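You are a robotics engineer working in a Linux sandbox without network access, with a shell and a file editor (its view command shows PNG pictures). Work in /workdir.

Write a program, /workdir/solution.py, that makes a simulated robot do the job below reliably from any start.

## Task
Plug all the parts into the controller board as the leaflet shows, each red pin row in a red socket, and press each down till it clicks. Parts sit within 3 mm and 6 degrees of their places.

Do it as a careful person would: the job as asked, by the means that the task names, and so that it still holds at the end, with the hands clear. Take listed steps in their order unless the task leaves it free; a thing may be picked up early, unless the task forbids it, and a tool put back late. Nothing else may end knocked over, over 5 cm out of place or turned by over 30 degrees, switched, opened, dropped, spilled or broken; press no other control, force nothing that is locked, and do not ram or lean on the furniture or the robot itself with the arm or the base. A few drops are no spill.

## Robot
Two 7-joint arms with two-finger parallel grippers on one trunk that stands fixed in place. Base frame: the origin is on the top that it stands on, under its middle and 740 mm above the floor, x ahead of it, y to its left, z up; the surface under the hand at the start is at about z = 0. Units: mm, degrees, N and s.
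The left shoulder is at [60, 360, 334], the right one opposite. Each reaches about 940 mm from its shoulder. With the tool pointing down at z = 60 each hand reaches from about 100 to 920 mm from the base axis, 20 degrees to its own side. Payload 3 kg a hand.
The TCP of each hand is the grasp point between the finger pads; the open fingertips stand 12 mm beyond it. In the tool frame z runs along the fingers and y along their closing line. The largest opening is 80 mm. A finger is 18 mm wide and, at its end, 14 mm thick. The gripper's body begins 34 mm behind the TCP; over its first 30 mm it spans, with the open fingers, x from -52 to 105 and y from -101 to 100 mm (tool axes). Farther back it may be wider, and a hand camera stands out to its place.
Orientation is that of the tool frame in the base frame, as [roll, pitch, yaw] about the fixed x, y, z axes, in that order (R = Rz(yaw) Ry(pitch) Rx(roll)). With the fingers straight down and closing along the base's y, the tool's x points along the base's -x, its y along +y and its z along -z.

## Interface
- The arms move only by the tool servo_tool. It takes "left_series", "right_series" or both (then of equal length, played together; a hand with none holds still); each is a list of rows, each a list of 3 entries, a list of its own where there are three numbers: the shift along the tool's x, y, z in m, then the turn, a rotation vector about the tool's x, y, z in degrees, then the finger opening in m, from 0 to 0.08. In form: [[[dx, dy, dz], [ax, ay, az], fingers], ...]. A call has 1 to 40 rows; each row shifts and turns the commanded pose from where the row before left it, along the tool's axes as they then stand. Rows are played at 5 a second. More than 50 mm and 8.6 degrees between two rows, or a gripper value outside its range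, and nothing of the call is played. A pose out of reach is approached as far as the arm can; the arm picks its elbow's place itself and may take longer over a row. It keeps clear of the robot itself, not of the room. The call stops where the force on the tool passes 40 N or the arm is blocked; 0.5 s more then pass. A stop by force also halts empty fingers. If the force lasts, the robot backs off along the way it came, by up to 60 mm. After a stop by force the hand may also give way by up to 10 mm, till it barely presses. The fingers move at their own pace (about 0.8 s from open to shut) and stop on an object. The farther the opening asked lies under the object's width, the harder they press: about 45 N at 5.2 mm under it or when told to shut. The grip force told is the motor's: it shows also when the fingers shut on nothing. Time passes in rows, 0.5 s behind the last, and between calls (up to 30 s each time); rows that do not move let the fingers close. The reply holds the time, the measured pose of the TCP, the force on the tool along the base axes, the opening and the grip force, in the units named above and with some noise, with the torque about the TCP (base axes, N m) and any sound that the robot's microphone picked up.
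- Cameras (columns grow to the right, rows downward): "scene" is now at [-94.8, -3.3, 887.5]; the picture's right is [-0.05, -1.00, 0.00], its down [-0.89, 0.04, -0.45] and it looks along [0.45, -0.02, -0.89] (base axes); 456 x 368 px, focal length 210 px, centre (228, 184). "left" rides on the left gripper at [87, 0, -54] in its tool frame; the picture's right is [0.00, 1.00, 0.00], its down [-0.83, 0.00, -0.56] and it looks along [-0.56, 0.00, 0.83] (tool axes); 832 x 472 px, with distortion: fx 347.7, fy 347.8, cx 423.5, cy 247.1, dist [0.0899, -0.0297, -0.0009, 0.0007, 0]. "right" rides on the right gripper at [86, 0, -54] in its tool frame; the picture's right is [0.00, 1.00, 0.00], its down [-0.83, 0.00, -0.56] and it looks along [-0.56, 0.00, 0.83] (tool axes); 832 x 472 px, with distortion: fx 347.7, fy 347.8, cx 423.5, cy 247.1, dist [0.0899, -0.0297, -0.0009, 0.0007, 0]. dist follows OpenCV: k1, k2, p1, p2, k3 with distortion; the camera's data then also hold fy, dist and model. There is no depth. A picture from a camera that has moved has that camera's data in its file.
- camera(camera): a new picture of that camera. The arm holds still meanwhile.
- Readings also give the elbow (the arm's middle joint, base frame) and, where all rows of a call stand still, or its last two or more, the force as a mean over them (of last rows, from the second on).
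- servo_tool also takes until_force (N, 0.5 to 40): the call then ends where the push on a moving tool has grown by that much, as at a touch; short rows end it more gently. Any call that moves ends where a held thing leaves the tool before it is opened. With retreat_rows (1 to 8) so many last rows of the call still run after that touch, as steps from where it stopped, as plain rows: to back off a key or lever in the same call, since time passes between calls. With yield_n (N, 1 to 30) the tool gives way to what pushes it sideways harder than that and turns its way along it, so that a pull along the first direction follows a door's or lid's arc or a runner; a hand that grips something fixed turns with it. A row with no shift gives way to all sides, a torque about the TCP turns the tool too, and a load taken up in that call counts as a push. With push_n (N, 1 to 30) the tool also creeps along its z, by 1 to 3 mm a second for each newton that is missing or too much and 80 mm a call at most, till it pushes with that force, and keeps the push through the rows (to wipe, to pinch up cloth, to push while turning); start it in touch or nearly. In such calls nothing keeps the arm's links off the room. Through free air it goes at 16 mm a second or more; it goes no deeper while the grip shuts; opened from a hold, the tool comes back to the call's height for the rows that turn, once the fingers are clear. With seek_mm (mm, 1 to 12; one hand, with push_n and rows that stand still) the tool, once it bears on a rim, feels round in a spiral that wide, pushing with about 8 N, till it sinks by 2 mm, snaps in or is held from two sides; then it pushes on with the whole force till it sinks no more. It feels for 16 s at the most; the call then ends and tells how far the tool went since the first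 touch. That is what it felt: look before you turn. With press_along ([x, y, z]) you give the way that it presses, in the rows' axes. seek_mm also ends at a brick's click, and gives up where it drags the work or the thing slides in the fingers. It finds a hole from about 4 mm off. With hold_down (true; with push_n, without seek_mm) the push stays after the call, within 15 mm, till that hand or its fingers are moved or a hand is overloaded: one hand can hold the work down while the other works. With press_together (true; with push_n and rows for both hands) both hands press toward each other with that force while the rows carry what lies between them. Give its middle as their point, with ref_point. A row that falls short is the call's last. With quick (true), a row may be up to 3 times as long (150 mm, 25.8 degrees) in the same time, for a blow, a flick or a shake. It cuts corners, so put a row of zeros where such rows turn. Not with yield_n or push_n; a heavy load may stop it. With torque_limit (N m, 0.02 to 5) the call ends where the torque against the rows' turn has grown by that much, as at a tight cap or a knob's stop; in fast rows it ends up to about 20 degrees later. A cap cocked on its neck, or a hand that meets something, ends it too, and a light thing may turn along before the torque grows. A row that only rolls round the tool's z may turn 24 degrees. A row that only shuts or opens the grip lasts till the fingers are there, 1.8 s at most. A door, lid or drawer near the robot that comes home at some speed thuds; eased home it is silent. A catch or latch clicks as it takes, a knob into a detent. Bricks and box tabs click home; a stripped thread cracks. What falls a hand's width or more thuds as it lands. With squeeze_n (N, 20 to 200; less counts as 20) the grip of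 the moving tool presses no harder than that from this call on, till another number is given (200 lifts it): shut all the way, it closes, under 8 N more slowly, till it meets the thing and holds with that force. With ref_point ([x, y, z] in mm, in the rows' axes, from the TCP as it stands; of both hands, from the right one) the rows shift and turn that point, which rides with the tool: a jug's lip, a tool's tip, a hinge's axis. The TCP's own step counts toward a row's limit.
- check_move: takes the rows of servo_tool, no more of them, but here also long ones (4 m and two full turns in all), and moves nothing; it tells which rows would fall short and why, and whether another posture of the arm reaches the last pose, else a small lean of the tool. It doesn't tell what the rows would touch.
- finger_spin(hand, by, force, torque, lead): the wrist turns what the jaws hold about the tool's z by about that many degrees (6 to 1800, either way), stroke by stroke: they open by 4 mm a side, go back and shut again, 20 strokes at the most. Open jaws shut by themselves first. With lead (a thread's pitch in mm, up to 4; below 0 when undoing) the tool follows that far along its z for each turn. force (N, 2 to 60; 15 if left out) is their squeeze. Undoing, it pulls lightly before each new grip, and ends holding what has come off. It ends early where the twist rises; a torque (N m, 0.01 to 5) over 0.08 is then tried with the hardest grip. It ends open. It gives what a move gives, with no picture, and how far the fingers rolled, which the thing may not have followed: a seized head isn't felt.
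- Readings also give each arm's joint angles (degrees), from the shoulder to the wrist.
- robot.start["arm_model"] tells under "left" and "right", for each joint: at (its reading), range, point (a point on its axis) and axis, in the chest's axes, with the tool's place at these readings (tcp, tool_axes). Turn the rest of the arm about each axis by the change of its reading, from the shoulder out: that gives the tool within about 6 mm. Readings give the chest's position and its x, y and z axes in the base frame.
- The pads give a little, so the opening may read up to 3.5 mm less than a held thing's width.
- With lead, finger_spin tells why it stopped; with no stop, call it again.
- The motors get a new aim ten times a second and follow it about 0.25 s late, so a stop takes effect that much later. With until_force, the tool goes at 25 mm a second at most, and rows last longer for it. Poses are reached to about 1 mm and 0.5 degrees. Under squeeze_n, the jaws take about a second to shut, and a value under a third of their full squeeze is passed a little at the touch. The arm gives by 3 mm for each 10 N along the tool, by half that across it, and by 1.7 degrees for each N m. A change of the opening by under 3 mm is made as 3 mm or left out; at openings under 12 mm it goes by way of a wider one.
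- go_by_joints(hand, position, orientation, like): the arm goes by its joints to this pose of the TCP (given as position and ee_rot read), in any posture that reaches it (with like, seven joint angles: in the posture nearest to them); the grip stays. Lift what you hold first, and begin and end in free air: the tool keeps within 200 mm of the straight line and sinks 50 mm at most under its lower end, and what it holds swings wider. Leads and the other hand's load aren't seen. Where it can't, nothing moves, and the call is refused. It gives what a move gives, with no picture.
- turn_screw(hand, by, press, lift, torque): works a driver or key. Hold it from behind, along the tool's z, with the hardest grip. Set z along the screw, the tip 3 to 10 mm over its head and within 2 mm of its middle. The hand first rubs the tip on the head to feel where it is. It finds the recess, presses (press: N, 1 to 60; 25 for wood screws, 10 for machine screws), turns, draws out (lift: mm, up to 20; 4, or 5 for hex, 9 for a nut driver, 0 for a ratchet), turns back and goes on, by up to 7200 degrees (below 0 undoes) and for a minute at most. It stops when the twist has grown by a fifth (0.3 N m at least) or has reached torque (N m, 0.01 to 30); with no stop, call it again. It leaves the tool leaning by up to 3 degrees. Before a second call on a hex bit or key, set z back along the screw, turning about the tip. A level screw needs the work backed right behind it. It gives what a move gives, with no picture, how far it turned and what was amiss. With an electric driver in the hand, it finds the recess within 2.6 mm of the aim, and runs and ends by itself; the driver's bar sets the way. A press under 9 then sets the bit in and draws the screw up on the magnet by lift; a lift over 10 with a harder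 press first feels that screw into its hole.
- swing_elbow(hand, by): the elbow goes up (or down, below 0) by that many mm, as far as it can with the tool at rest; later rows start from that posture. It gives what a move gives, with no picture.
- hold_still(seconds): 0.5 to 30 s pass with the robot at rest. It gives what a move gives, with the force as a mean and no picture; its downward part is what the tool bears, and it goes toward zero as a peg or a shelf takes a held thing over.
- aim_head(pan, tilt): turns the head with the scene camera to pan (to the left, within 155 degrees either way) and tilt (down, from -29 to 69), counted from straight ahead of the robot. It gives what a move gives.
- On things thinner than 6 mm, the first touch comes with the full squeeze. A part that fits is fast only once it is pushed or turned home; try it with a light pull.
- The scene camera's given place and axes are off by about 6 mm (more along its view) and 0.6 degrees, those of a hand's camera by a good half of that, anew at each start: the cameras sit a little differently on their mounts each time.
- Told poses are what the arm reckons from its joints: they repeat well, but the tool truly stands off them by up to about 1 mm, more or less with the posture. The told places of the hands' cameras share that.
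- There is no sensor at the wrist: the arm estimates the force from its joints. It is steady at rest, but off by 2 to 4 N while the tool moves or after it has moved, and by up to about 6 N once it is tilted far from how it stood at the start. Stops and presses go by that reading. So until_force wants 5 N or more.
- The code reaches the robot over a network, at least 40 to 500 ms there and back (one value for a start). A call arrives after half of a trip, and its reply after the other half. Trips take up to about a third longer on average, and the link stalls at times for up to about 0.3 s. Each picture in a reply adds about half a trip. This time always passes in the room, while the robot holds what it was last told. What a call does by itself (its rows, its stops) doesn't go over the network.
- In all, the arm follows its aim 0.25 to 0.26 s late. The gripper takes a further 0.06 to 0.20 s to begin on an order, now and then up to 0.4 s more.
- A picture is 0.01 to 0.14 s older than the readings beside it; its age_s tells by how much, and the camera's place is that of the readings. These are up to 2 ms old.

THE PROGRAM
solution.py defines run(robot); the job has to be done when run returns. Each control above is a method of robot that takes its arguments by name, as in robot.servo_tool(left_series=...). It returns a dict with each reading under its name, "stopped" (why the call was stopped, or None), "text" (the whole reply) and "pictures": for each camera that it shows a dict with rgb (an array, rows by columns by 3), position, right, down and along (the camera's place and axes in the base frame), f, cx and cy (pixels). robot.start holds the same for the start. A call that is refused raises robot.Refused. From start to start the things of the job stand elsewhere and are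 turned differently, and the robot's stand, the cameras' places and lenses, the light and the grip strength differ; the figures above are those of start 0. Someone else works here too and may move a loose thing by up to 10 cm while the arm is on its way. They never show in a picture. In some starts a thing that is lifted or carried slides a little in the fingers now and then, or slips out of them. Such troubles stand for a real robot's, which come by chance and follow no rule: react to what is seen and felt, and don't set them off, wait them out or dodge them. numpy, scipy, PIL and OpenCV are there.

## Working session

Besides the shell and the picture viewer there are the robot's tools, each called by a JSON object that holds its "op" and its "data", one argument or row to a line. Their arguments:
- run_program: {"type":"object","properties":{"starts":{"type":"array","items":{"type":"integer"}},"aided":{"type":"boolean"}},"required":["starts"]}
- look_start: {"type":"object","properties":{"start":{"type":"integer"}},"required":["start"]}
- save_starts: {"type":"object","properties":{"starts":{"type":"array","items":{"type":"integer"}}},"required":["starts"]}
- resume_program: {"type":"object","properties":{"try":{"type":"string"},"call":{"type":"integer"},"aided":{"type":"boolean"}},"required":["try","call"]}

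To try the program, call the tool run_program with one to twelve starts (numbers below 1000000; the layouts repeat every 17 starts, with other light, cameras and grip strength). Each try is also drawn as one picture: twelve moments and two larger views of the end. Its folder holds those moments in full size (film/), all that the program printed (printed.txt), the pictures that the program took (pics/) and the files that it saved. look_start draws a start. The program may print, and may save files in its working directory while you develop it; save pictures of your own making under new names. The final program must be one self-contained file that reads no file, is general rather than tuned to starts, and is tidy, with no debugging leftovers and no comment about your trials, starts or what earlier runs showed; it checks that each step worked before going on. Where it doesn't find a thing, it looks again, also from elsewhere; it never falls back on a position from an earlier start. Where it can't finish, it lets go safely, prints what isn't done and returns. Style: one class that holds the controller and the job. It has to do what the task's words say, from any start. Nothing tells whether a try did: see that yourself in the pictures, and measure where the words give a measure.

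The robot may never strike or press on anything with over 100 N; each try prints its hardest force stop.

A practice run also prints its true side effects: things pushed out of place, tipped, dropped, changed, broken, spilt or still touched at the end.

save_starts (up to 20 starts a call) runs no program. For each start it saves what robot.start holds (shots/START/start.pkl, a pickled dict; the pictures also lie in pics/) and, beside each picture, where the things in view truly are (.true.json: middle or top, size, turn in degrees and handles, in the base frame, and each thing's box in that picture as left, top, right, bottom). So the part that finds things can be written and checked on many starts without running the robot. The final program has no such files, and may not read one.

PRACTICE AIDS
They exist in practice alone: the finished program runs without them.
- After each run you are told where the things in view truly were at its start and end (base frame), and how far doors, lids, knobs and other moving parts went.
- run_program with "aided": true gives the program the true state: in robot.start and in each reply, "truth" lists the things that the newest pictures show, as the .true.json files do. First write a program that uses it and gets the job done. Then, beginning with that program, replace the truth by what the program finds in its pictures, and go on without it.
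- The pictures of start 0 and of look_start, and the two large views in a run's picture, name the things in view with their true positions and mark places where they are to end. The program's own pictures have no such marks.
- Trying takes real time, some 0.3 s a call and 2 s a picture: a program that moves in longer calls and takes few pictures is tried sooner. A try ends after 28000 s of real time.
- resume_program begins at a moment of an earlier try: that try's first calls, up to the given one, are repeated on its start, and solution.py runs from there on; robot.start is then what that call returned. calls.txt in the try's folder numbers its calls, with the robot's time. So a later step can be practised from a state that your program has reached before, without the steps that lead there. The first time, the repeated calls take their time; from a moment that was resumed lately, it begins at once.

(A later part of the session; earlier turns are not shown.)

```bash
cd /workdir; cat src/d_vision.py
```

```text
# ---------------------------------------------------------------------------------------------
# Seeing: a shape is drawn as a camera would see it and moved until drawing and picture agree
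# ---------------------------------------------------------------------------------------------
def told_pose(picture):
    u, _, v = np.linalg.svd(np.array([picture["right"], picture["down"], picture["along"]]).T)
    return pose(u @ v, picture["position"])


def read_lens(picture):
    """A camera's matrix, its distortion and the ray of each of its pixels."""
    height, width = picture["rgb"].shape[:2]
    K = np.array([[picture["f"], 0, picture["cx"]], [0, picture.get("fy", picture["f"]), picture["cy"]], [0, 0, 1]])
    dist = np.array(picture.get("dist", np.zeros(5)), float)
    flat = cv2.undistortPointsIter(grid(range(height), range(width))[:, None, ::-1].copy(), K, dist, None, None,
                                   (cv2.TERM_CRITERIA_COUNT, 20, 0)).reshape(height, width, 2)
    return Record(K=K, dist=dist, size=np.array([width, height]), light=np.zeros(3, np.float32),
                  rays=np.dstack([flat, np.ones((height, width))]).astype(np.float32))


def project(view, points):
    """Pixels (..., 2) of points in the base frame."""
    local = (points - view.pose[:3, 3].astype(points.dtype)) @ view.pose[:3, :3].astype(points.dtype)
    depth = np.maximum(local[..., 2], 1)
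    x, y = local[..., 0] / depth, local[..., 1] / depth
    (k1, k2, p1, p2, k3), K = view.lens.dist.tolist(), view.lens.K.tolist()
    r = np.minimum(x * x + y * y, 2.2)
    radial = 1 + r * (k1 + r * (k2 + r * k3))
    return np.stack([(x * radial + 2 * p1 * x * y + p2 * (r + 2 * x * x)) * K[0][0] + K[0][2],
                     (y * radial + p1 * (r + 2 * y * y) + 2 * p2 * x * y) * K[1][1] + K[1][2]], -1)


def blur(image, sigma):
    return cv2.GaussianBlur(image, (0, 0), sigma, borderType=cv2.BORDER_REPLICATE) if sigma else image


def spread(image, weight, sigma):
    """The image's local mean over the weighted pixels."""
    return (blur(image * weight[..., None], sigma) + 1e-4 * image) / (blur(weight, sigma) + 1e-4)[..., None]


def patch_of(view, low, high, scale, around, fine):
    """A piece of a picture, with `fine` rays to a pixel's side and the known things `around` drawn into it."""
    j, i = np.meshgrid(*(np.arange(n * fine, dtype=np.float32) for n in high - low))
    slant = lambda k: ((k % fine + 0.5) / fine - 0.5) / fine
    u, v = (j + 0.5) / fine - 0.5 + slant(i), (i + 0.5) / fine - 0.5 - slant(j)
    rays = cv2.remap(view.lens.rays, u + int(low[0]), v + int(low[1]), cv2.INTER_LINEAR,
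                     borderMode=cv2.BORDER_REPLICATE)
    window = np.s_[low[1]:high[1], low[0]:high[0]]
    patch = Record(view=view, low=low, fine=fine, window=window, image=view.image[window], rays=rays,
                   scale=scale, tones=None, layers={})
    around = joined((np.eye(4), around), (np.eye(4), view.robot))
    patch.hidden, face = draw(patch, around.boxes)
    colours = np.where(face >= 0, around.colour[face // 3], ANY)
    patch.expected = np.where(face % 3 == 2, colours, FLANKS[colours])
    return patch


def whole_picture(view, around):
    return patch_of(view, np.zeros(2, int), view.lens.size, view.lens.K[0, 0] / view.pose[2, 3], around, 1)


def cut(view, points, border, around, fine=2):
    """The piece of a picture that shows some points and a border (mm) round them, or None."""
    points = points.reshape(-1, 3)
    pixels = project(view, points)
    scale = view.lens.K[0, 0] / max((points.mean(0) - view.pose[:3, 3]) @ view.pose[:3, 2], 50)
    border = 4 + border * scale
    low = np.maximum(pixels.min(0) - border, 0).astype(int)
    high = np.minimum(pixels.max(0) + border + 1, view.lens.size).astype(int)
    return None if (high - low < 8).any() else patch_of(view, low, high, scale, around, fine)


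def cuts(views, points, border, around, fine=2):
    return [patch for patch in (cut(view, points, border, around, fine) for view in views) if patch]


def draw(patch, boxes):
    """The depth along each ray and the face that it meets: 3 x the box's index + the axis, or -1."""
    view, shape = patch.view, patch.rays.shape[:2]
    depth, face = np.full(shape, np.inf, np.float32), np.full(shape, -1, np.int32)
    points = corners(boxes)
    ahead = (points - view.pose[:3, 3]) @ view.pose[:3, 2]
    pixels = (project(view, points) - patch.low + 0.5) * patch.fine
    pad = 2 + 0.03 * np.ptp(pixels, axis=1).max(-1, keepdims=True) + 1e4 * (ahead.min(1, keepdims=True) < 5)
    low, high = (np.clip(p, 0, shape[::-1]).astype(int) for p in (pixels.min(1) - pad, pixels.max(1) + pad))
    axes = (boxes[:, :3] @ view.pose[:3, :3]).astype(np.float32)
    eye = np.einsum("nij,nj->ni", boxes[:, :3], view.pose[:3, 3] - boxes[:, 3]).astype(np.float32)
    half = boxes[:, 4].astype(np.float32)
    for k in np.nonzero((high > low).all(1) & (ahead.max(1) > 5))[0]:
        window = np.s_[low[k, 1]:high[k, 1], low[k, 0]:high[k, 0]]
        rays = patch.rays[window]
        slope = 1 / (axes[k] @ rays.reshape(-1, 3).T + np.float32(1e-9)).reshape((3,) + rays.shape[:2])
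        middle, reach = -eye[k, :, None, None] * slope, half[k, :, None, None] * np.abs(slope)
        enter = middle - reach
        t = enter.max(0)
        hit = (t < (middle + reach).min(0)) & (t < depth[window]) & (t > 5)
        np.copyto(depth[window], t, where=hit)
        np.copyto(face[window], 3 * k + (enter[1] == t) + 2 * ((enter[2] == t) & (enter[1] != t)), where=hit)
    return depth, face


def paint(patch, shape, T):
    """Draw a shape with each kind of face in the colour that the picture shows there."""
    size, fine = patch.image.shape[1::-1], patch.fine
    shrink = lambda a: cv2.resize(a.astype(np.float32), size, interpolation=cv2.INTER_AREA)
    grow = lambda a: cv2.resize(a, None, fx=fine, fy=fine, interpolation=cv2.INTER_NEAREST)
    depth, face = draw(patch, placed(T, shape.boxes))
    covered = (patch.hidden < depth - 1) & (face >= 0)
    label = np.where((face >= 0) & ~covered, shape.group[face // 3] * 3 + face % 3 + 1, 0)
    cover = shrink(label > 0)
    behind = spread(patch.image, (blur(cover, 1.0) < 0.1).astype(np.float32), 2.0)
    count, flat = np.maximum(np.bincount(label.ravel()), 1), label.ravel()
    colours, drawn = np.zeros((len(count), 3), np.float32), 0
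    for _ in range(3):
        miss = grow(patch.image - drawn).reshape(-1, 3)
        colours += np.stack([np.bincount(flat, c) for c in miss.T], -1) / count[:, None]
        colours[0] = 0
        drawn = blur(shrink(colours.take(label, 0)) + behind * (1 - cover)[..., None], 0.8)
    front = shrink(cv2.erode(np.where(label > 0, depth, 1e4), np.ones((4 * fine + 1,) * 2, np.uint8)))
    foreign = np.where(patch.expected == ANY, patch.hidden, np.inf)
    near = foreign.reshape(size[1], fine, size[0], fine).min((1, 3)) < front
    usable = (front < 2e3) & (blur(near.astype(np.float32) * (front < 2e3), 1.0) < 0.05)
    return Record(drawn=drawn, front=front, usable=usable, cover=cover, label=label, face=face, colours=colours)


def pull(patch, shape, T, smear):
    """The normal equations for a small move of the shape in its own frame."""
    view, art = patch.view, paint(patch, shape, T)
    drawn, use = blur(art.drawn, smear), art.usable
    miss = blur(patch.image, smear) - drawn
    miss -= spread(miss, use.astype(np.float32), 3 + 2 * smear)
    slope = np.stack(np.gradient(drawn, axis=(1, 0)), -1)[use]
    rays, front = view.lens.rays[patch.window][use], art.front[use][:, None]
    to_camera = inverse(view.pose) @ T
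    points = carry(inverse(to_camera), rays * front)
    flow = np.stack([to_camera[k, :3] - rays[:, k:k + 1] * to_camera[2, :3] for k in (0, 1)], 1)
    flow *= view.lens.K[0, 0] / front[..., None]
    J = slope @ np.concatenate([flow, np.cross(points[:, None], flow)], -1)
    miss = miss[use]
    tolerance = 0.02 + 0.6 * np.linalg.norm(slope, axis=(1, 2))
    weight = 1 / (tolerance ** 2 + (miss ** 2).sum(1))
    weighted = (J * weight[:, None, None]).reshape(-1, 6)
    return weighted.T @ J.reshape(-1, 6), -weighted.T @ miss.ravel()


def align(shape, patches, T, mm, degrees, axes=np.eye(3), smears=(1, 0.5, 0.5, 0, 0), expected=None):
    """Refine a shape's pose by its edges; mm and degrees tell how far off the expected pose may be."""
    expected = T if expected is None else expected
    into = axes.T @ expected[:3, :3]
    A = np.block([[into, -into @ np.cross(np.eye(3), shape.middle)], [np.zeros((3, 3)), into]])
    A = A * (5 / np.r_[np.broadcast_to(mm, 3), np.radians(np.broadcast_to(degrees, 3))])[:, None]
    for smear in smears:
        H, g = A.T @ A, -A.T @ A @ untwist(inverse(expected) @ T)
        for patch in patches:
            h, pulled = pull(patch, shape, T, smear)
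            H, g = H + h, g + pulled
        step = 1.25 * np.linalg.solve(H, g)
        T = T @ twist(step / max(1, np.linalg.norm(step[:3]) / 2.5, np.linalg.norm(step[3:]) / 0.15))
    return T


def even_light(patch, expected):
    """The patch's picture with the light's tint and the shadows taken out, as told by the ground."""
    plain, lens, clipped = expected <= COLOUR["foam"], patch.view.lens, patch.image > 0.97
    paints = PAINTS[expected * plain] + 0.02
    gain = np.log((patch.image + 0.02) / paints)
    gain += clipped * np.clip(gain[..., 1:2] + lens.light - lens.light[1] - gain, 0, 0.12)
    fits = plain & (np.ptp(gain - lens.light, axis=-1) < 0.35)
    usual = np.median(gain[fits], 0) if fits.sum() > 300 else lens.light
    if fits.sum() > 30000:
        lens.light = usual
    gain -= usual
    weight = (plain & (np.ptp(gain, axis=-1) < 0.15) & (np.abs(gain.mean(-1)) < 0.9)).astype(np.float32)
    small = cv2.resize(np.dstack([gain * weight[..., None], weight]), None, fx=0.25, fy=0.25,
                       interpolation=cv2.INTER_AREA)
    small = cv2.resize(blur(small, max(1, 1.5 * patch.scale)), expected.shape[::-1])
    light = np.exp(usual + small[..., :3] / (small[..., 3:] + 0.01))
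    return np.maximum((patch.image + 0.02) / light, paints * clipped) - 0.02


def evidence(patch, colours, smear=0.0):
    """For each of the colours and each pixel, how much likelier that colour is than what should be there."""
    likeness = likeness_table()
    if patch.tones is None:
        expected = patch.expected[::patch.fine, ::patch.fine]
        reach = np.ones((2 * int(0.8 * patch.scale + 1.5) + 1,) * 2, np.uint8)
        patch.tones = tone_bins(even_light(patch, expected))
        patch.usual = np.full(expected.shape, -2.3, np.float32)
        for k in np.unique(expected):
            usual = likeness[k].take(patch.tones)
            if k == COLOUR["foam"]:
                usual = np.maximum(usual, likeness[COLOUR["black"]].take(patch.tones) - 2)
            near = cv2.dilate((expected == k).astype(np.uint8), reach) > 0
            np.maximum(patch.usual, usual, out=patch.usual, where=near)
    key = (tuple(colours), smear)
    if key not in patch.layers:
        patch.layers[key] = np.array([blur(np.clip(likeness[k].take(patch.tones) - patch.usual, -3, 3),
                                           smear * patch.scale) for k in colours])
    return patch.layers[key]


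WAYS = sphere_points(240)


def glimpse(shape, way):
    """Evenly spread points of a shape as it looks along one of WAYS: places, colours, area of each."""
    if way not in shape.glimpses:
        count, axes = 120 if shape.size.max() < 100 else 1200, facing(WAYS[way])
        flat = corners(shape.boxes).reshape(-1, 3) @ axes
        steps = np.arange(5 * count)[:, None] * [0.7548777, 0.5698403, 0] % 1
        origins = (flat.min(0) + steps * np.ptp(flat, axis=0) - [0, 0, 1]) @ axes.T
        t, which = first_hit(origins, WAYS[way], shape.boxes)
        hit = np.nonzero(np.isfinite(t))[0]
        area = len(hit) / len(t) * np.ptp(flat, axis=0)[:2].prod() / count
        hit = np.resize(hit, count)
        shape.glimpses[way] = ((origins[hit] + t[hit, None] * WAYS[way]).astype(np.float32),
                               shape.tint[which[hit]], area)
    return shape.glimpses[way]


def glimpses(shape, view, T):
    """For each of the poses T, the points of the shape that the camera sees, their colours and area."""
    toward = np.einsum("ni,nij->nj", carry(T, shape.middle[None])[:, 0] - view.pose[:3, 3], T[:, :3, :3])
    ways, index = np.unique((toward @ WAYS.T).argmax(1), return_inverse=True)
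    points, colours, area = (np.array(v)[index] for v in zip(*(glimpse(shape, way) for way in ways)))
    return carry(T.astype(np.float32), points), colours, area


def sighted(patch, points):
    """The rows and columns of points in a patch, and which of the points are in sight."""
    view, (height, width) = patch.view, patch.image.shape[:2]
    u, v = np.moveaxis(np.rint(project(view, points) - patch.low).astype(int), -1, 0)
    depth = (points - view.pose[:3, 3]) @ view.pose[:3, 2]
    inside = (u >= 0) & (v >= 0) & (u < width) & (v < height) & (depth > 20)
    u, v = u * inside, v * inside
    return v, u, inside & (depth < patch.hidden[v * patch.fine, u * patch.fine] + 1.5)


def rate(shape, patches, T, smear):
    """A quick score for each of many poses: the evidence under the shape's points, times their area."""
    if len(T) > 1500:
        return np.concatenate([rate(shape, patches, some, smear) for some in np.array_split(T, len(T) // 1000 + 1)])
    scores = np.zeros(len(T))
    for patch in patches:
        view, layers = patch.view, evidence(patch, shape.palette, smear)
        points, colours, area = glimpses(shape, view, T)
        v, u, seen = sighted(patch, points)
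        scores += (layers[colours, v, u] * seen).sum(1) * area
    return scores


def climb(shape, patches, T, mm, degrees, smears, axes=np.eye(3), tries=40):
    """Improve each of the poses by ever smaller random steps along and about the axes; the best come first."""
    random = np.random.default_rng(0)
    steps = np.r_[np.broadcast_to(mm, 3), np.radians(np.broadcast_to(degrees, 3))]
    for k, smear in enumerate(smears):
        noise = random.normal(size=(len(T), tries, 6)) * steps * 0.65 ** k * (random.random((len(T), tries, 6)) < 0.6)
        noise[:, 0] = 0
        frame = pose(axes, carry(T, shape.middle[None]))
        trials = frame @ twist(noise.reshape(-1, 6)).reshape(len(T), tries, 4, 4) @ inverse(frame) @ T[:, None]
        scores = rate(shape, patches, trials.reshape(-1, 4, 4), smear).reshape(len(T), tries)
        order = np.argsort(-scores.max(1))
        T = trials[order, scores.argmax(1)[order]]
    return T


def distinct(kind, T, mm, degrees, count):
    """The first few of a part's poses that differ from all before them."""
    kept = []
    while len(T) and len(kept) < count:
        kept.append(T[0])
        off, turned = apart(T[:, None], T[0] @ kind.twins)
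        T = T[((off > mm) | (turned > degrees)).all(1)]
    return np.array(kept)


def judge(shape, patches, T):
    """A pose's full score, the mean evidence on the shape, the share of it in sight, and the spill round it."""
    score = area = whole = spill = rim = 1e-6
    for patch in patches:
        layers, fine = evidence(patch, shape.palette), patch.fine
        depth, face = draw(patch, placed(T, shape.boxes))
        v, u = np.nonzero((face >= 0) & (depth < patch.hidden + 1))
        each = 1 / (patch.scale * fine) ** 2
        score += layers[shape.tint[face[v, u] // 3], v // fine, u // fine].sum() * each
        area += len(v) * each
        _, colours, sizes = glimpses(shape, patch.view, T[None])
        whole += sizes[0] * colours.size
        away = cv2.distanceTransform((face[::fine, ::fine] < 0).astype(np.uint8), cv2.DIST_L2, 3)
        ring = (away > 1.5 + 0.7 * patch.scale) & (away < 1.5 + 3.5 * patch.scale)
        spill += np.maximum(layers[:, ring].max(0), 0).sum()
        rim += ring.sum()
    return Record(pose=T, score=score / len(patches), mean=score / area, seen=area / whole, spill=spill / rim)


def edge_match(shape, patches, T):
    """How much of the pictures' edges a drawing of the shape accounts for: in contrast times mm, and as a share."""
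    strength = lambda image: np.linalg.norm(np.gradient(image, axis=(0, 1)), axis=(0, 3))
    before = after = 1e-6
    for patch in patches:
        art, image = paint(patch, shape, T), blur(patch.image, 1.3)
        before += strength(image)[art.usable].sum() / patch.scale
        after += strength(image - blur(art.drawn, 1.3))[art.usable].sum() / patch.scale
    return (before - after) / len(patches), 1 - after / before


TURNS = (facing(sphere_points(90))[:, None] @ turn("z", np.arange(0, 360, 20))).reshape(-1, 3, 3)
HALF_TURNS = pose(np.array([np.eye(3), turn("z", 180), turn("x", 180), turn("y", 180)]))


def about(shape, T, moves):
    """The poses T with the shape moved about its own middle."""
    return (T[..., None, :, :] @ shift(*shape.middle) @ moves @ shift(*-shape.middle)).reshape(-1, 4, 4)


def middle_of(kind, T):
    return T[..., :3, :3] @ kind.shape.middle + T[..., :3, 3]


def rests(kind):
    """The poses in which a part can lie on a level floor at height 0, with its middle over the origin."""
    if kind.rests is None:
        weight = kind.hull[:, 4].prod(1) @ kind.hull[:, 3] / kind.hull[:, 4].prod(1).sum()
        faces, found = ConvexHull(corners(kind.hull).reshape(-1, 3)).equations, []
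        for face in faces:
            foot = weight - (face[:3] @ weight + face[3]) * face[:3]
            if (faces[:, :3] @ foot + faces[:, 3]).max() < 0.02 and all(
                    angle(face[:3] @ kind.twins[:, :3, :3], -T[2, :3]).min() > 4 for T in found):
                rot = facing(-face[:3]).T
                found.append(pose(rot, np.r_[-(rot @ kind.shape.middle)[:2], -face[3]]))
        kind.rests = np.array(found)
    return kind.rests


def floor_heights(points, ground):
    """The height of the ground under points (..., 2)."""
    above = np.concatenate([points, np.full(points.shape[:-1] + (1,), 100.0)], -1)
    return 100 - first_hit(above, -UP, ground)[0]


def grounded(kind, T, ground):
    """The pose raised or lowered a little, so that the part just rests on the ground."""
    points = corners(placed(T, kind.hull)).reshape(-1, 3)
    gaps = points[:, 2] - floor_heights(points[:, :2], ground)
    gap = gaps[gaps > -2.5].min(initial=9)
    return shift(z=-gap * (gap < 2.5)) @ T


LEVEL, FREE = ((6, 6, 1), (1.5, 1.5, 20)), (6, 20)


def refine(kind, patches, T, doubt, lead=0.0, expected=None):
    """Fit a part's edges. The lead is the evidence that its red row is on the side taken, not the other."""
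    smears = np.array([1.8, 1.5, 1.2, 0.8, 0.5, 0.3, 0, 0]) * patches[0].scale
    found = judge(kind.shape, patches, align(kind.shape, patches, T, *doubt, smears=smears, expected=expected))
    if len(kind.twins) == 1:
        flipped = judge(kind.shape, patches, found.pose @ HALF_TURNS[1])
        lead += found.score - flipped.score
        found = found if lead >= 0 else flipped
    found.lead, found.level = abs(lead), doubt is LEVEL
    found.edges, found.share = edge_match(kind.shape, patches, found.pose)
    return found


def alike(kind, T, before):
    """Of a part's poses that look the same, the nearest to an earlier one."""
    twins = T @ kind.twins
    return twins[apart(twins, before)[1].argmin()]


def search_level(kind, patches, spot, ground):
    """The likeliest poses of a part that lies flat near a spot, or is stuck upright into the foam."""
    shape, T = kind.shape, []
    for floor in np.unique(np.round(floor_heights(spot[:2] + grid((-9, 0, 9), (-9, 0, 9)), ground))):
        T += list(shift(z=floor) @ rests(kind)) + [shift(*-shape.middle[:2], floor)] * int(abs(floor - FOAM) < 2)
    step = shape.size.max() / 8 + 1
    moves = grid((-step, 0, step), (-step, 0, step), np.arange(0, 360, 12))
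    T = (pose(turn("z", moves[:, 2]), moves * [1, 1, 0] + [*spot[:2], 0])[:, None] @ np.array(T)).reshape(-1, 4, 4)
    T = distinct(kind, T[np.argsort(-rate(shape, patches, T, 1.5))], 9, 20, 30)
    T = climb(shape, patches, T, (step, step, 0), (0, 0, 7), (1.5, 0.7, 0.7, 0.3, 0.3), tries=24)
    return [refine(kind, patches, start, LEVEL) for start in distinct(kind, T, 4, 25, 3 * min(len(kind.twins), 3))]


def search_free(kind, patches, middles):
    """The likeliest poses, however turned, of a part whose middle lies near one of the given points."""
    shape = kind.shape
    T = (pose(TURNS, np.asarray(middles)[:, None]) @ shift(*-shape.middle)).reshape(-1, 4, 4)
    T = distinct(kind, T[np.argsort(-rate(shape, patches, T, 1.5))[:1500]], 6, 28, 24)
    T = climb(shape, patches, T, 2 + shape.size.max() / 20, 12, (1.5, 1.5, 0.7, 0.7))
    T = climb(shape, patches, about(shape, distinct(kind, T, 4, 20, 5), HALF_TURNS), 1.5, 7, (0.7, 0.7, 0.3, 0.3))
    return [refine(kind, patches, start, FREE) for start in distinct(kind, T, 3, 20, 3)]


def best_resting(kind, found, ground):
    """The best of the found poses, by the pictures and by whether the ground would carry the part so."""
    score, edges = max(one.score for one in found), max(one.edges for one in found)
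    for one in found:
        gaps = box_gaps(placed(one.pose, kind.hull), ground)
        in_foam = one.pose[2, 2] > 0.98 and one.pose[2, 3] > FOAM - 2
        sunk = -gaps[:kind.solid if in_foam else None].min()
        amiss = max(0, sunk - 1.2) + max(0, gaps.min() - 1.2)
        one.worth = (0.3 * one.score / max(score, 100) + 0.7 * one.edges / max(edges, 1)
                     - 0.05 * min(amiss, 8) - 0.05 * (not one.level) + 0.05 * in_foam)
    return max(found, key=lambda one: one.worth)


def search(kind, patches, spot, ground, guesses=()):
    """The likeliest pose of a part that lies near a spot."""
    found = search_level(kind, patches, spot, ground) + [refine(kind, patches, T, FREE) for T in guesses]
    middles = [spot, middle_of(kind, best_resting(kind, found, ground).pose) + 2 * UP]
    return best_resting(kind, found + search_free(kind, patches, middles), ground)
```

```bash
cd /workdir; cat src/e_grips.py src/f_motion.py
```

```text
# ---------------------------------------------------------------------------------------------
# Choosing grips. Seven numbers make a grip: which pair of the part's faces, the angle of approach,
# the fingertips' place on the face, the air on each side of it, and two angles of skew.
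# ---------------------------------------------------------------------------------------------
HOPELESS = 11.0
GRIP_STEPS = np.array([0, 12, 2.5, 2.5, 1.5, 6, 6])


def faces(kind):
    """The pairs of opposite faces that the fingers can close on, from either side."""
    if kind.faces is None:
        spots, found = np.arange(80)[:, None] * [0.7548777, 0.5698403] % 1 * 2 - 1, []
        core = box(kind.shape.middle * UP, [*2 * kind.hull[:, 4, :2].min(0), kind.shape.size[2]])
        for axis, solid in enumerate([kind.hull[:kind.solid]] * 2 + [np.array([core] * kind.solid)]):
            half, across = solid[:, 4, axis], np.delete(np.eye(3), axis, 0)
            points = (solid[:, 3:4] + spots @ across * solid[:, 4:]).reshape(-1, 3)
            for k in np.nonzero((half < 35) & [(np.abs(half[:k] - half[k]) > 0.6).all() for k in range(len(half))])[0]:
                areas = 4 * solid[:, 4].prod(1) / half * (np.abs(half - half[k]) < 0.6)
                wider = np.array([placed(shift(z=1000 * (h < half[k] + 0.6)), b[None])[0] for h, b in zip(half, solid)])
                for y in (np.eye(3)[axis], -np.eye(3)[axis]):
                    frame = pose(np.stack([np.cross(y, -across[1]), y, -across[1]], -1), solid[k, 3])
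                    found.append((frame, 2 * half[k], np.abs(across @ solid[k, 4]), points,
                                  np.repeat(areas / len(spots), len(spots)), wider, axis == 2 and kind.pins))
        kind.faces = [np.array(column) for column in zip(*found)]
    return kind.faces


def crowding(gaps):
    """What it costs to leave only such gaps (mm)."""
    return 2 * np.logaddexp(0, (1.5 - gaps) / 0.35) + 0.8 * np.exp(-np.maximum(gaps, 0) / 3)


def swept(width, opening):
    """The room that a hand takes as it comes in open and then shuts."""
    coming = hand_boxes(opening)
    return np.concatenate([coming[..., :6, :, :], placed(shift(z=-17), coming[..., :2, :, :]),
                           hand_boxes(width)[..., :4, :, :], swollen(coming[..., 6:, :, :], 1)], -3)


def grips_of(kind, numbers):
    """Grips (n, 7) as poses of the tool in the part's frame, with a cost for how poorly they hold."""
    frame, width, _, points, areas, wider, on_pins = (column[numbers[:, 0].astype(int)] for column in faces(kind))
    _, lean, across, along, air, skew_x, skew_z = numbers.T
    reach = shift(across, 0, along) @ pose(turn("y", lean)) @ shift(z=-TIP)
    skew = shift(z=TIP) @ pose(turn("x", skew_x) @ turn("z", skew_z)) @ shift(z=-TIP)
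    grips = Record(tool=frame @ reach, coming=frame @ reach @ skew,
                   width=width, opening=np.clip(width + 2 * air, 15, 80),
                   rough=2.5 * on_pins + (np.hypot(skew_x, skew_z) / 14) ** 2)
    x, _, z = np.moveaxis(carry(inverse(grips.tool), points), -1, 0)
    slant = (width / 2 * np.sin(np.radians(np.abs(skew_x))))[:, None]
    touch = areas * np.clip((np.minimum(9 - np.abs(x), 8.75 - slant - np.abs(z - 3.25)) - 0.6) / 1.6, 0, 1) + 1e-5
    mean = lambda values: (values * touch).sum(1) / touch.sum(1)
    grips.touch = np.einsum("np,npk->nk", touch, points) / touch.sum(1, keepdims=True)
    grips.wobble = 1 / (mean(x * x + z * z) - mean(x) ** 2 - mean(z) ** 2 + 0.3)
    grips.boxes = swept(width, grips.opening)
    grips.cost = (8 / touch.sum(1) + 1.5 * grips.wobble + grips.rough / 3 + (air / 16) ** 2
                  + crowding(box_gaps(placed(grips.tool, grips.boxes[:, 8:10]), wider, 6).min(1))
                  + crowding(box_gaps(placed(grips.coming, np.delete(grips.boxes, np.s_[8:12], 1)),
                                      kind.hull, 6).min(1) - 1))
    return grips


def some_of(grips, index):
    return Record(**{name: np.asarray(values)[index] for name, values in vars(grips).items()})


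def bundled(grips):
    return Record(**{name: np.array([vars(grip)[name] for grip in grips]) for name in vars(grips[0])})


def hindrance(tools, grips, cost, obstacles):
    """A cost plus that of the obstacles round the tools. Callers raise these a little, as floors may be close."""
    hopeful = cost + grips.cost < 3 * HOPELESS
    boxes = placed(tools[hopeful], grips.boxes[hopeful])
    cost[hopeful] += crowding(box_gaps(boxes, obstacles, 7).min(-1))
    return cost + 1000 * ~hopeful


def firm(grips):
    """The cost of grips for anything more than putting a part somewhere else."""
    return grips.rough + grips.rough ** 3


def picking(T, obstacles, columns):
    """The cost of grips for lifting a part that lies at T, with the wrist well away from the arms' columns."""
    def cost(grips):
        tools = shift(z=2) @ T @ grips.coming
        room = np.linalg.norm(carry(tools, [-210 * UP])[..., :2] - columns, axis=-1).min(1)
        strain = (angle(tools[:, :3, 2], -UP) / 36) ** 4 + (np.maximum(240 - room, 0) / 45) ** 2
        return hindrance(tools, grips, strain, obstacles)
    return cost


def seating(seats, obstacles):
    """The cost of grips for pressing a part into the best of its seats."""
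    def cost(grips):
        tilt, lever = angle(grips.tool[:, :3, 2], -UP), np.linalg.norm(grips.touch[:, :2], axis=1)
        strain = (tilt / 22) ** 2 + (tilt / 28) ** 4 + (lever / 6) ** 2 + 4 * grips.wobble + firm(grips)
        return np.min([hindrance(seat @ grips.tool, grips, strain.copy(), obstacles)
                       for seat in shift(z=1.4) @ seats], 0)
    return cost


def passing(first, second):
    """The cost of having both grips on a part at once."""
    return crowding(box_gaps(placed(first.tool, first.boxes), placed(second.tool, second.boxes), 8).min(-1) - 0.8)


def own_cost(kind, numbers, costs):
    grips = grips_of(kind, numbers)
    return grips, grips.cost + sum(cost(grips) for cost in costs)


def fair_grips(kind, costs, random):
    """A few hundred grips of all sorts that the list of costs allows."""
    face = random.integers(len(faces(kind)[0]), size=4000)
    place = random.uniform(-1, 1, (len(face), 2)) * np.minimum(faces(kind)[2][face] + 4, (14, 99))
    skews = random.uniform(-1, 1, (len(face), 2)) * (15, 45) * (random.random((len(face), 1)) < 0.4)
    air = random.uniform(3, 6, len(face)) + np.abs(skews[:, 1]) / 10
    numbers = np.column_stack([face, random.uniform(-180, 180, len(face)), place, air, skews])
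    for k in range(12):
        cost = own_cost(kind, numbers, costs)[1]
        numbers, cost = numbers[np.argsort(cost)], np.sort(cost)
        keep = cost < max(cost[0] + 4, cost[40])
        if k > 1 and (cost[0] < 5 or cost[0] > 100 or k == 11):
            return random.permutation(numbers[keep])[:500] if cost[0] < 1.5 * HOPELESS else None
        for f in np.unique(numbers[:, 0]):
            keep[np.nonzero((numbers[:, 0] == f) & (cost < cost[0] + 100))[0][:8]] = True
        numbers = random.permutation(numbers[keep])[:500]
        steps = random.normal(size=(1500, 7)) * GRIP_STEPS * 1.3 * (random.random((1500, 7)) < 0.4)
        numbers = np.vstack([numbers, random.choice(numbers, len(steps)) + steps])


def plan_grips(kind, demands, random, held=None):
    """Chains of grips, each passed on to the next and each judged by its list of costs; the best come first."""
    def chain_cost(chains):
        grips, costs = zip(*(own_cost(kind, chains[:, k], costs) for k, costs in enumerate(demands)))
        links = [held] * (held is not None) + list(grips)
        return sum(costs) + sum(passing(a, b) for a, b in zip(links, links[1:]))

    columns = [fair_grips(kind, costs, random) for costs in demands]
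    if any(column is None for column in columns):
        return []
    chains = np.stack([random.choice(column, 1500 * len(demands)) for column in columns], 1)
    chains = chains[np.argsort(chain_cost(chains))]
    styles = np.unique(np.round(chains[..., :2] / [1, 90]).reshape(len(chains), -1), axis=0, return_index=True)[1]
    chains, rounds = chains[np.sort(styles)[:30]], 8 + 6 * len(demands)
    for k in range(rounds):
        steps = random.normal(size=(len(chains), 20) + chains.shape[1:]) * GRIP_STEPS * 0.13 ** (k / rounds)
        trials = chains[:, None] + steps * (random.random(steps.shape) < 0.5 / len(demands) ** 0.7)
        trials[:, 0], trials[:, 1::2, :, 5:] = chains, chains[:, None, :, 5:] * 0.7
        costs = chain_cost(trials.reshape((-1,) + chains.shape[1:])).reshape(trials.shape[:2])
        order = np.argsort(costs.min(1))[:max(28 - 2 * k, 12)]
        chains, costs = trials[order, costs.argmin(1)[order]], costs.min(1)[order]
    return [Record(cost=cost, grips=[some_of(grips_of(kind, chain), k) for k in range(len(chain))])
            for chain, cost in zip(chains, costs) if cost < HOPELESS]
HANDS = ("left", "right")
OTHER = {"left": "right", "right": "left"}
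SIDE = {"left": 1, "right": -1}


class Assembler:
    """Drives the two arms and plugs the kit's parts into the controller board."""

    def __init__(self, robot):
        self.robot = robot
        self.reading = robot.start
        self.arms = {hand: read_arm(robot.start, hand) for hand in HANDS}
        self.stand, self.barred = stand_boxes(self.arms, 68, 73), stand_boxes(self.arms, 102, 40)
        self.aim = {hand: self.tool(hand) for hand in HANDS}
        self.asked = {hand: robot.start[hand + "_width"] for hand in HANDS}
        self.held = dict.fromkeys(HANDS)
        self.lens = {hand: read_lens(robot.start["pictures"][hand]) for hand in HANDS}
        self.mount = {hand: inverse(self.tool(hand)) @ told_pose(robot.start["pictures"][hand]) for hand in HANDS}
        self.board = self.mat = self.leaflet = None
        self.clutter = np.zeros((0, 5, 3))
        self.parts, self.empty = [], []
        self.clicks = 0
        self.random = np.random.default_rng(0)

    # ----- readings and plain moves -----

    def tool(self, hand):
        rot = Rotation.from_euler("xyz", self.reading[hand + "_ee_rot"], degrees=True).as_matrix()
        return pose(rot, self.reading[hand + "_position"])

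    def joints(self, hand):
        return np.array(self.reading[hand + "_joint angles"], float)

    def width(self, hand):
        return self.reading[hand + "_width"]

    def force(self, hand):
        return np.array(self.reading[hand + "_force"], float)

    def listen(self, reply):
        self.clicks += bool(re.search(r"heard:.*(snap|click)", reply["text"]))
        return reply

    def moved(self, hand, reply, goal):
        """Take in the reply to a move; tells whether the tool got to the goal, give or take its load."""
        self.reading = self.listen(reply)
        slack = 5 + 0.4 * np.linalg.norm(self.force(hand))
        arrived = not reply["stopped"] and apart(self.tool(hand), goal)[0] < slack
        self.aim[hand] = goal if arrived else self.tool(hand)
        need("left the tool" not in (reply["stopped"] or ""), "it slips out of the fingers")
        return arrived

    def glide(self, hand, *stations, pace=25.0, rest=0, **options):
        """Lead the tool in straight lines through the poses; tells whether it got there."""
        rows, here, fingers = [], self.aim[hand], float(np.clip(self.asked[hand], 0, 80)) / 1000
        for there in stations:
            way, spin = there[:3, 3] - here[:3, 3], untwist(inverse(here) @ there)[3:]
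            count = int(max(np.linalg.norm(way) / pace, np.degrees(np.linalg.norm(spin)) / 7)) + 1
            for _ in range(count):
                step = here[:3, :3].T @ way / count
                here = here @ twist(np.r_[step, spin / count])
                rows.append(([(step / 1000).tolist(), np.degrees(spin / count).tolist(), fingers], here))
        rows += [([[0, 0, 0], [0, 0, 0], fingers], here)] * rest
        for first in range(0, len(rows), 40):
            series, poses = zip(*rows[first:first + 40])
            if not self.moved(hand, self.robot.servo_tool(**{hand + "_series": list(series)}, **options), poses[-1]):
                return False
        return True

    def fingers(self, hand, opening):
        self.asked[hand] = opening
        self.glide(hand, rest=1)

    def swing(self, hand, q):
        """Move by the joints to a posture; where the robot declines, in shorter moves."""
        goal = arm_shape(self.arms[hand], q[None])[0][0]
        try:
            reply = self.robot.go_by_joints(
                hand=hand, position=goal[:3, 3].tolist(), like=q.tolist(),
                orientation=Rotation.from_matrix(goal[:3, :3]).as_euler("xyz", degrees=True).tolist())
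        except self.robot.Refused:
            if np.abs(q - self.joints(hand)).max() < 20:
                return self.glide(hand, goal, pace=15)
            way = np.linspace(self.joints(hand), q, 4)[1:]
            return all(self.swing(hand, p) and np.abs(p - self.joints(hand))[3:].max() < 12 for p in way)
        return self.moved(hand, reply, goal)

    # ----- room to move -----

    def load(self, hand, opening=None):
        """The boxes that ride with a tool, in its frame."""
        boxes = hand_boxes(self.width(hand) if opening is None else opening)
        part = self.held[hand]
        return boxes if part is None else np.vstack([boxes, placed(part.grip, part.kind.hull)])

    def spacing(self, hand, q, load, other):
        """The gap (mm) that each of the postures q (n, 7) leaves to the other arm in its posture `other`."""
        tools, balls = arm_shape(self.arms[hand], q)
        other_tool, other_balls = arm_shape(self.arms[OTHER[hand]], other[None])
        boxes, other_boxes = placed(tools, load), placed(other_tool, self.load(OTHER[hand]))
        spans = np.linalg.norm(balls[:, :, None] - other_balls[:, None], axis=-1) - ARM_RADII
        gaps = [spans, point_gaps(balls, other_boxes), point_gaps(other_balls, boxes)]
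        links = np.min([(gap.min(-1) - ARM_RADII).min(-1) for gap in gaps], 0)
        return np.minimum(links - 12, box_gaps(boxes, other_boxes, 50).min(-1))

    def room(self, hand, q, load, scenery, other=None):
        """The least gap that each of the postures leaves; the other arm is at rest unless told otherwise."""
        tools, balls = arm_shape(self.arms[hand], q)
        boxes = placed(tools, load)
        own = [0, 1, 2, 3, 6, 7]
        gaps = [box_gaps(boxes, np.vstack([scenery, self.barred])),
                (point_gaps(balls[:, 2:], scenery).min(-1) - ARM_RADII[2:]) / 2,
                point_gaps(balls[:, 8:], self.stand).min(-1) - ARM_RADII[8:],
                point_gaps(balls[:, own], boxes).min(-1) - ARM_RADII[own]]
        other = self.rest_posture(OTHER[hand]) if other is None else other
        return np.min([gap.min(-1) for gap in gaps] + [self.spacing(hand, q, load, other)], 0)

    def postures(self, hand, tools, load, scenery, gap, other=None):
        """The best posture for each tool pose, and its cost (infinite where there is none)."""
        arm = self.arms[hand]
        q, index = solve_arm(arm, tools)
        cost = awkwardness(arm, q) + np.abs(q - self.joints(hand)).max(-1) / 45
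        best, least = np.zeros((len(tools), 7)), np.full(len(tools), np.inf)
        for _ in range(4):
            order = np.lexsort((cost, index))
            tried = order[np.unique(index[order], return_index=True)[1]]
            tried = tried[np.isfinite(cost[tried])]
            if not len(tried):
                break
            free = self.room(hand, q[tried], load, scenery, other) >= gap
            best[index[tried[free]]], least[index[tried[free]]] = q[tried[free]], cost[tried[free]]
            last = np.zeros((len(tools), 7))
            last[index[tried]] = q[tried]
            cost[np.isfinite(least[index]) | (np.abs(q - last[index]).max(-1) < 15)] = np.inf
        return best, least

    def route(self, hand, goal):
        """Postures to pass on the way to the goal, so that each swing between them is clear."""
        arm, load, scenery = self.arms[hand], self.load(hand), self.scenery()
        start, other = self.joints(hand), self.joints(OTHER[hand])

        def clear(a, b):
            share = np.linspace(0, 1, int(np.abs(b - a).max() / 2) + 4)[:, None]
            q = a + share * (b - a)
            at = arm_shape(arm, q)[0][:, :3, 3]
            if (np.linalg.norm(at - at[0] - share * (at[-1] - at[0]), axis=1).max() > 170
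                    or at[:, 2].min() < min(at[0, 2], at[-1, 2]) - 40):
                return False
            gaps = self.room(hand, q, load, scenery, other)
            ends = np.linalg.norm(at - at[[0, -1], None], axis=-1) * 0.15 + gaps[[0, -1], None] - 2
            return (gaps >= np.minimum(ends.min(0), 14)).all()

        if clear(start, goal):
            return [goal]
        nodes = [start, goal]
        for end in (start, goal):
            T = arm_shape(arm, end[None])[0][0]
            for away in (shift(z=60) @ T, shift(z=150) @ T, shift(-40, 0, 260) @ T, T @ shift(z=-70),
                         shift(0, 120 * SIDE[hand], 80) @ T):
                path = follow(arm, end, away)
                nodes += [] if path is None else [path[-1]]
            nodes.append(np.r_[self.rest_posture(hand)[:6], end[6]])
        nodes.append((start + goal) / 2)
        blocked, passed = set(), set()
        for attempt in range(3):
            q = np.array(nodes)
            free = self.room(hand, q, load, scenery, other) > 5
            free[:2] = True
            times = np.abs(q[:, None] - q).max(-1) / 45 + 1.2
            while True:
                graph = times * (free[:, None] & free)
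                for a, b in blocked:
                    graph[a, b] = graph[b, a] = 0
                before = dijkstra(graph, indices=0, return_predecessors=True)[1]
                if before[1] < 0 or len(blocked) > 120 * (attempt + 1):
                    break
                chain = [1]
                while chain[0]:
                    chain.insert(0, before[chain[0]])
                for leg in zip(chain, chain[1:]):
                    if leg not in passed:
                        (passed if clear(*q[list(leg)]) else blocked).add(leg)
                        if leg in blocked:
                            break
                else:
                    return list(q[chain[1:]])
            share = self.random.random((25, 1))
            extra = start + share * (goal - start) + self.random.normal(0, 25, (25, 7)) - [0, 20, 0, 0, 0, 0, 0]
            nodes += list(np.clip(extra, arm.range[:, 0] + 12, arm.range[:, 1] - 12))
        return None

    def rest_posture(self, hand):
        """Drawn up and back over the arm's own side, with the wrist's roll left as it is."""
        return np.array([-12, -45, 0, 125, 0, 85, self.joints(hand)[6].clip(-170, 90)])

    def travel(self, hand, goal, other_stays=False):
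        """Take the arm to a posture, after sending the other arm out of the way if need be."""
        other = OTHER[hand]
        if np.abs(goal - self.joints(hand)).max() < 0.3:
            return True
        for attempt in range(int(other_stays), 3):
            fits = attempt or self.spacing(hand, goal[None], self.load(hand), self.joints(other))[0] > 40
            way = self.route(hand, goal) if fits else None
            if way is not None and all(self.swing(hand, q) for q in way):
                return True
            if attempt == 0:
                self.travel(other, self.rest_posture(other), other_stays=True)
            elif attempt == 1 and self.tool(hand)[2, 3] < 200:
                self.glide(hand, shift(z=70) @ self.aim[hand], pace=5, until_force=12)
        return False

    def stances(self, hand, starts, ends, load):
        """Postures at the tool poses `starts` from which it can go straight on to `ends`, and their costs."""
        arm, scenery = self.arms[hand], self.scenery()
        q, cost = self.postures(hand, starts, load, scenery, 4)
        for k in np.nonzero(np.isfinite(cost))[0]:
            path = follow(arm, q[k], ends[k])
            free = path is not None and self.room(hand, path[-1:], PALM[-1:], scenery)[0] > 3
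            cost[k] = cost[k] + awkwardness(arm, path[-1]) if free else np.inf
        return q, cost
```

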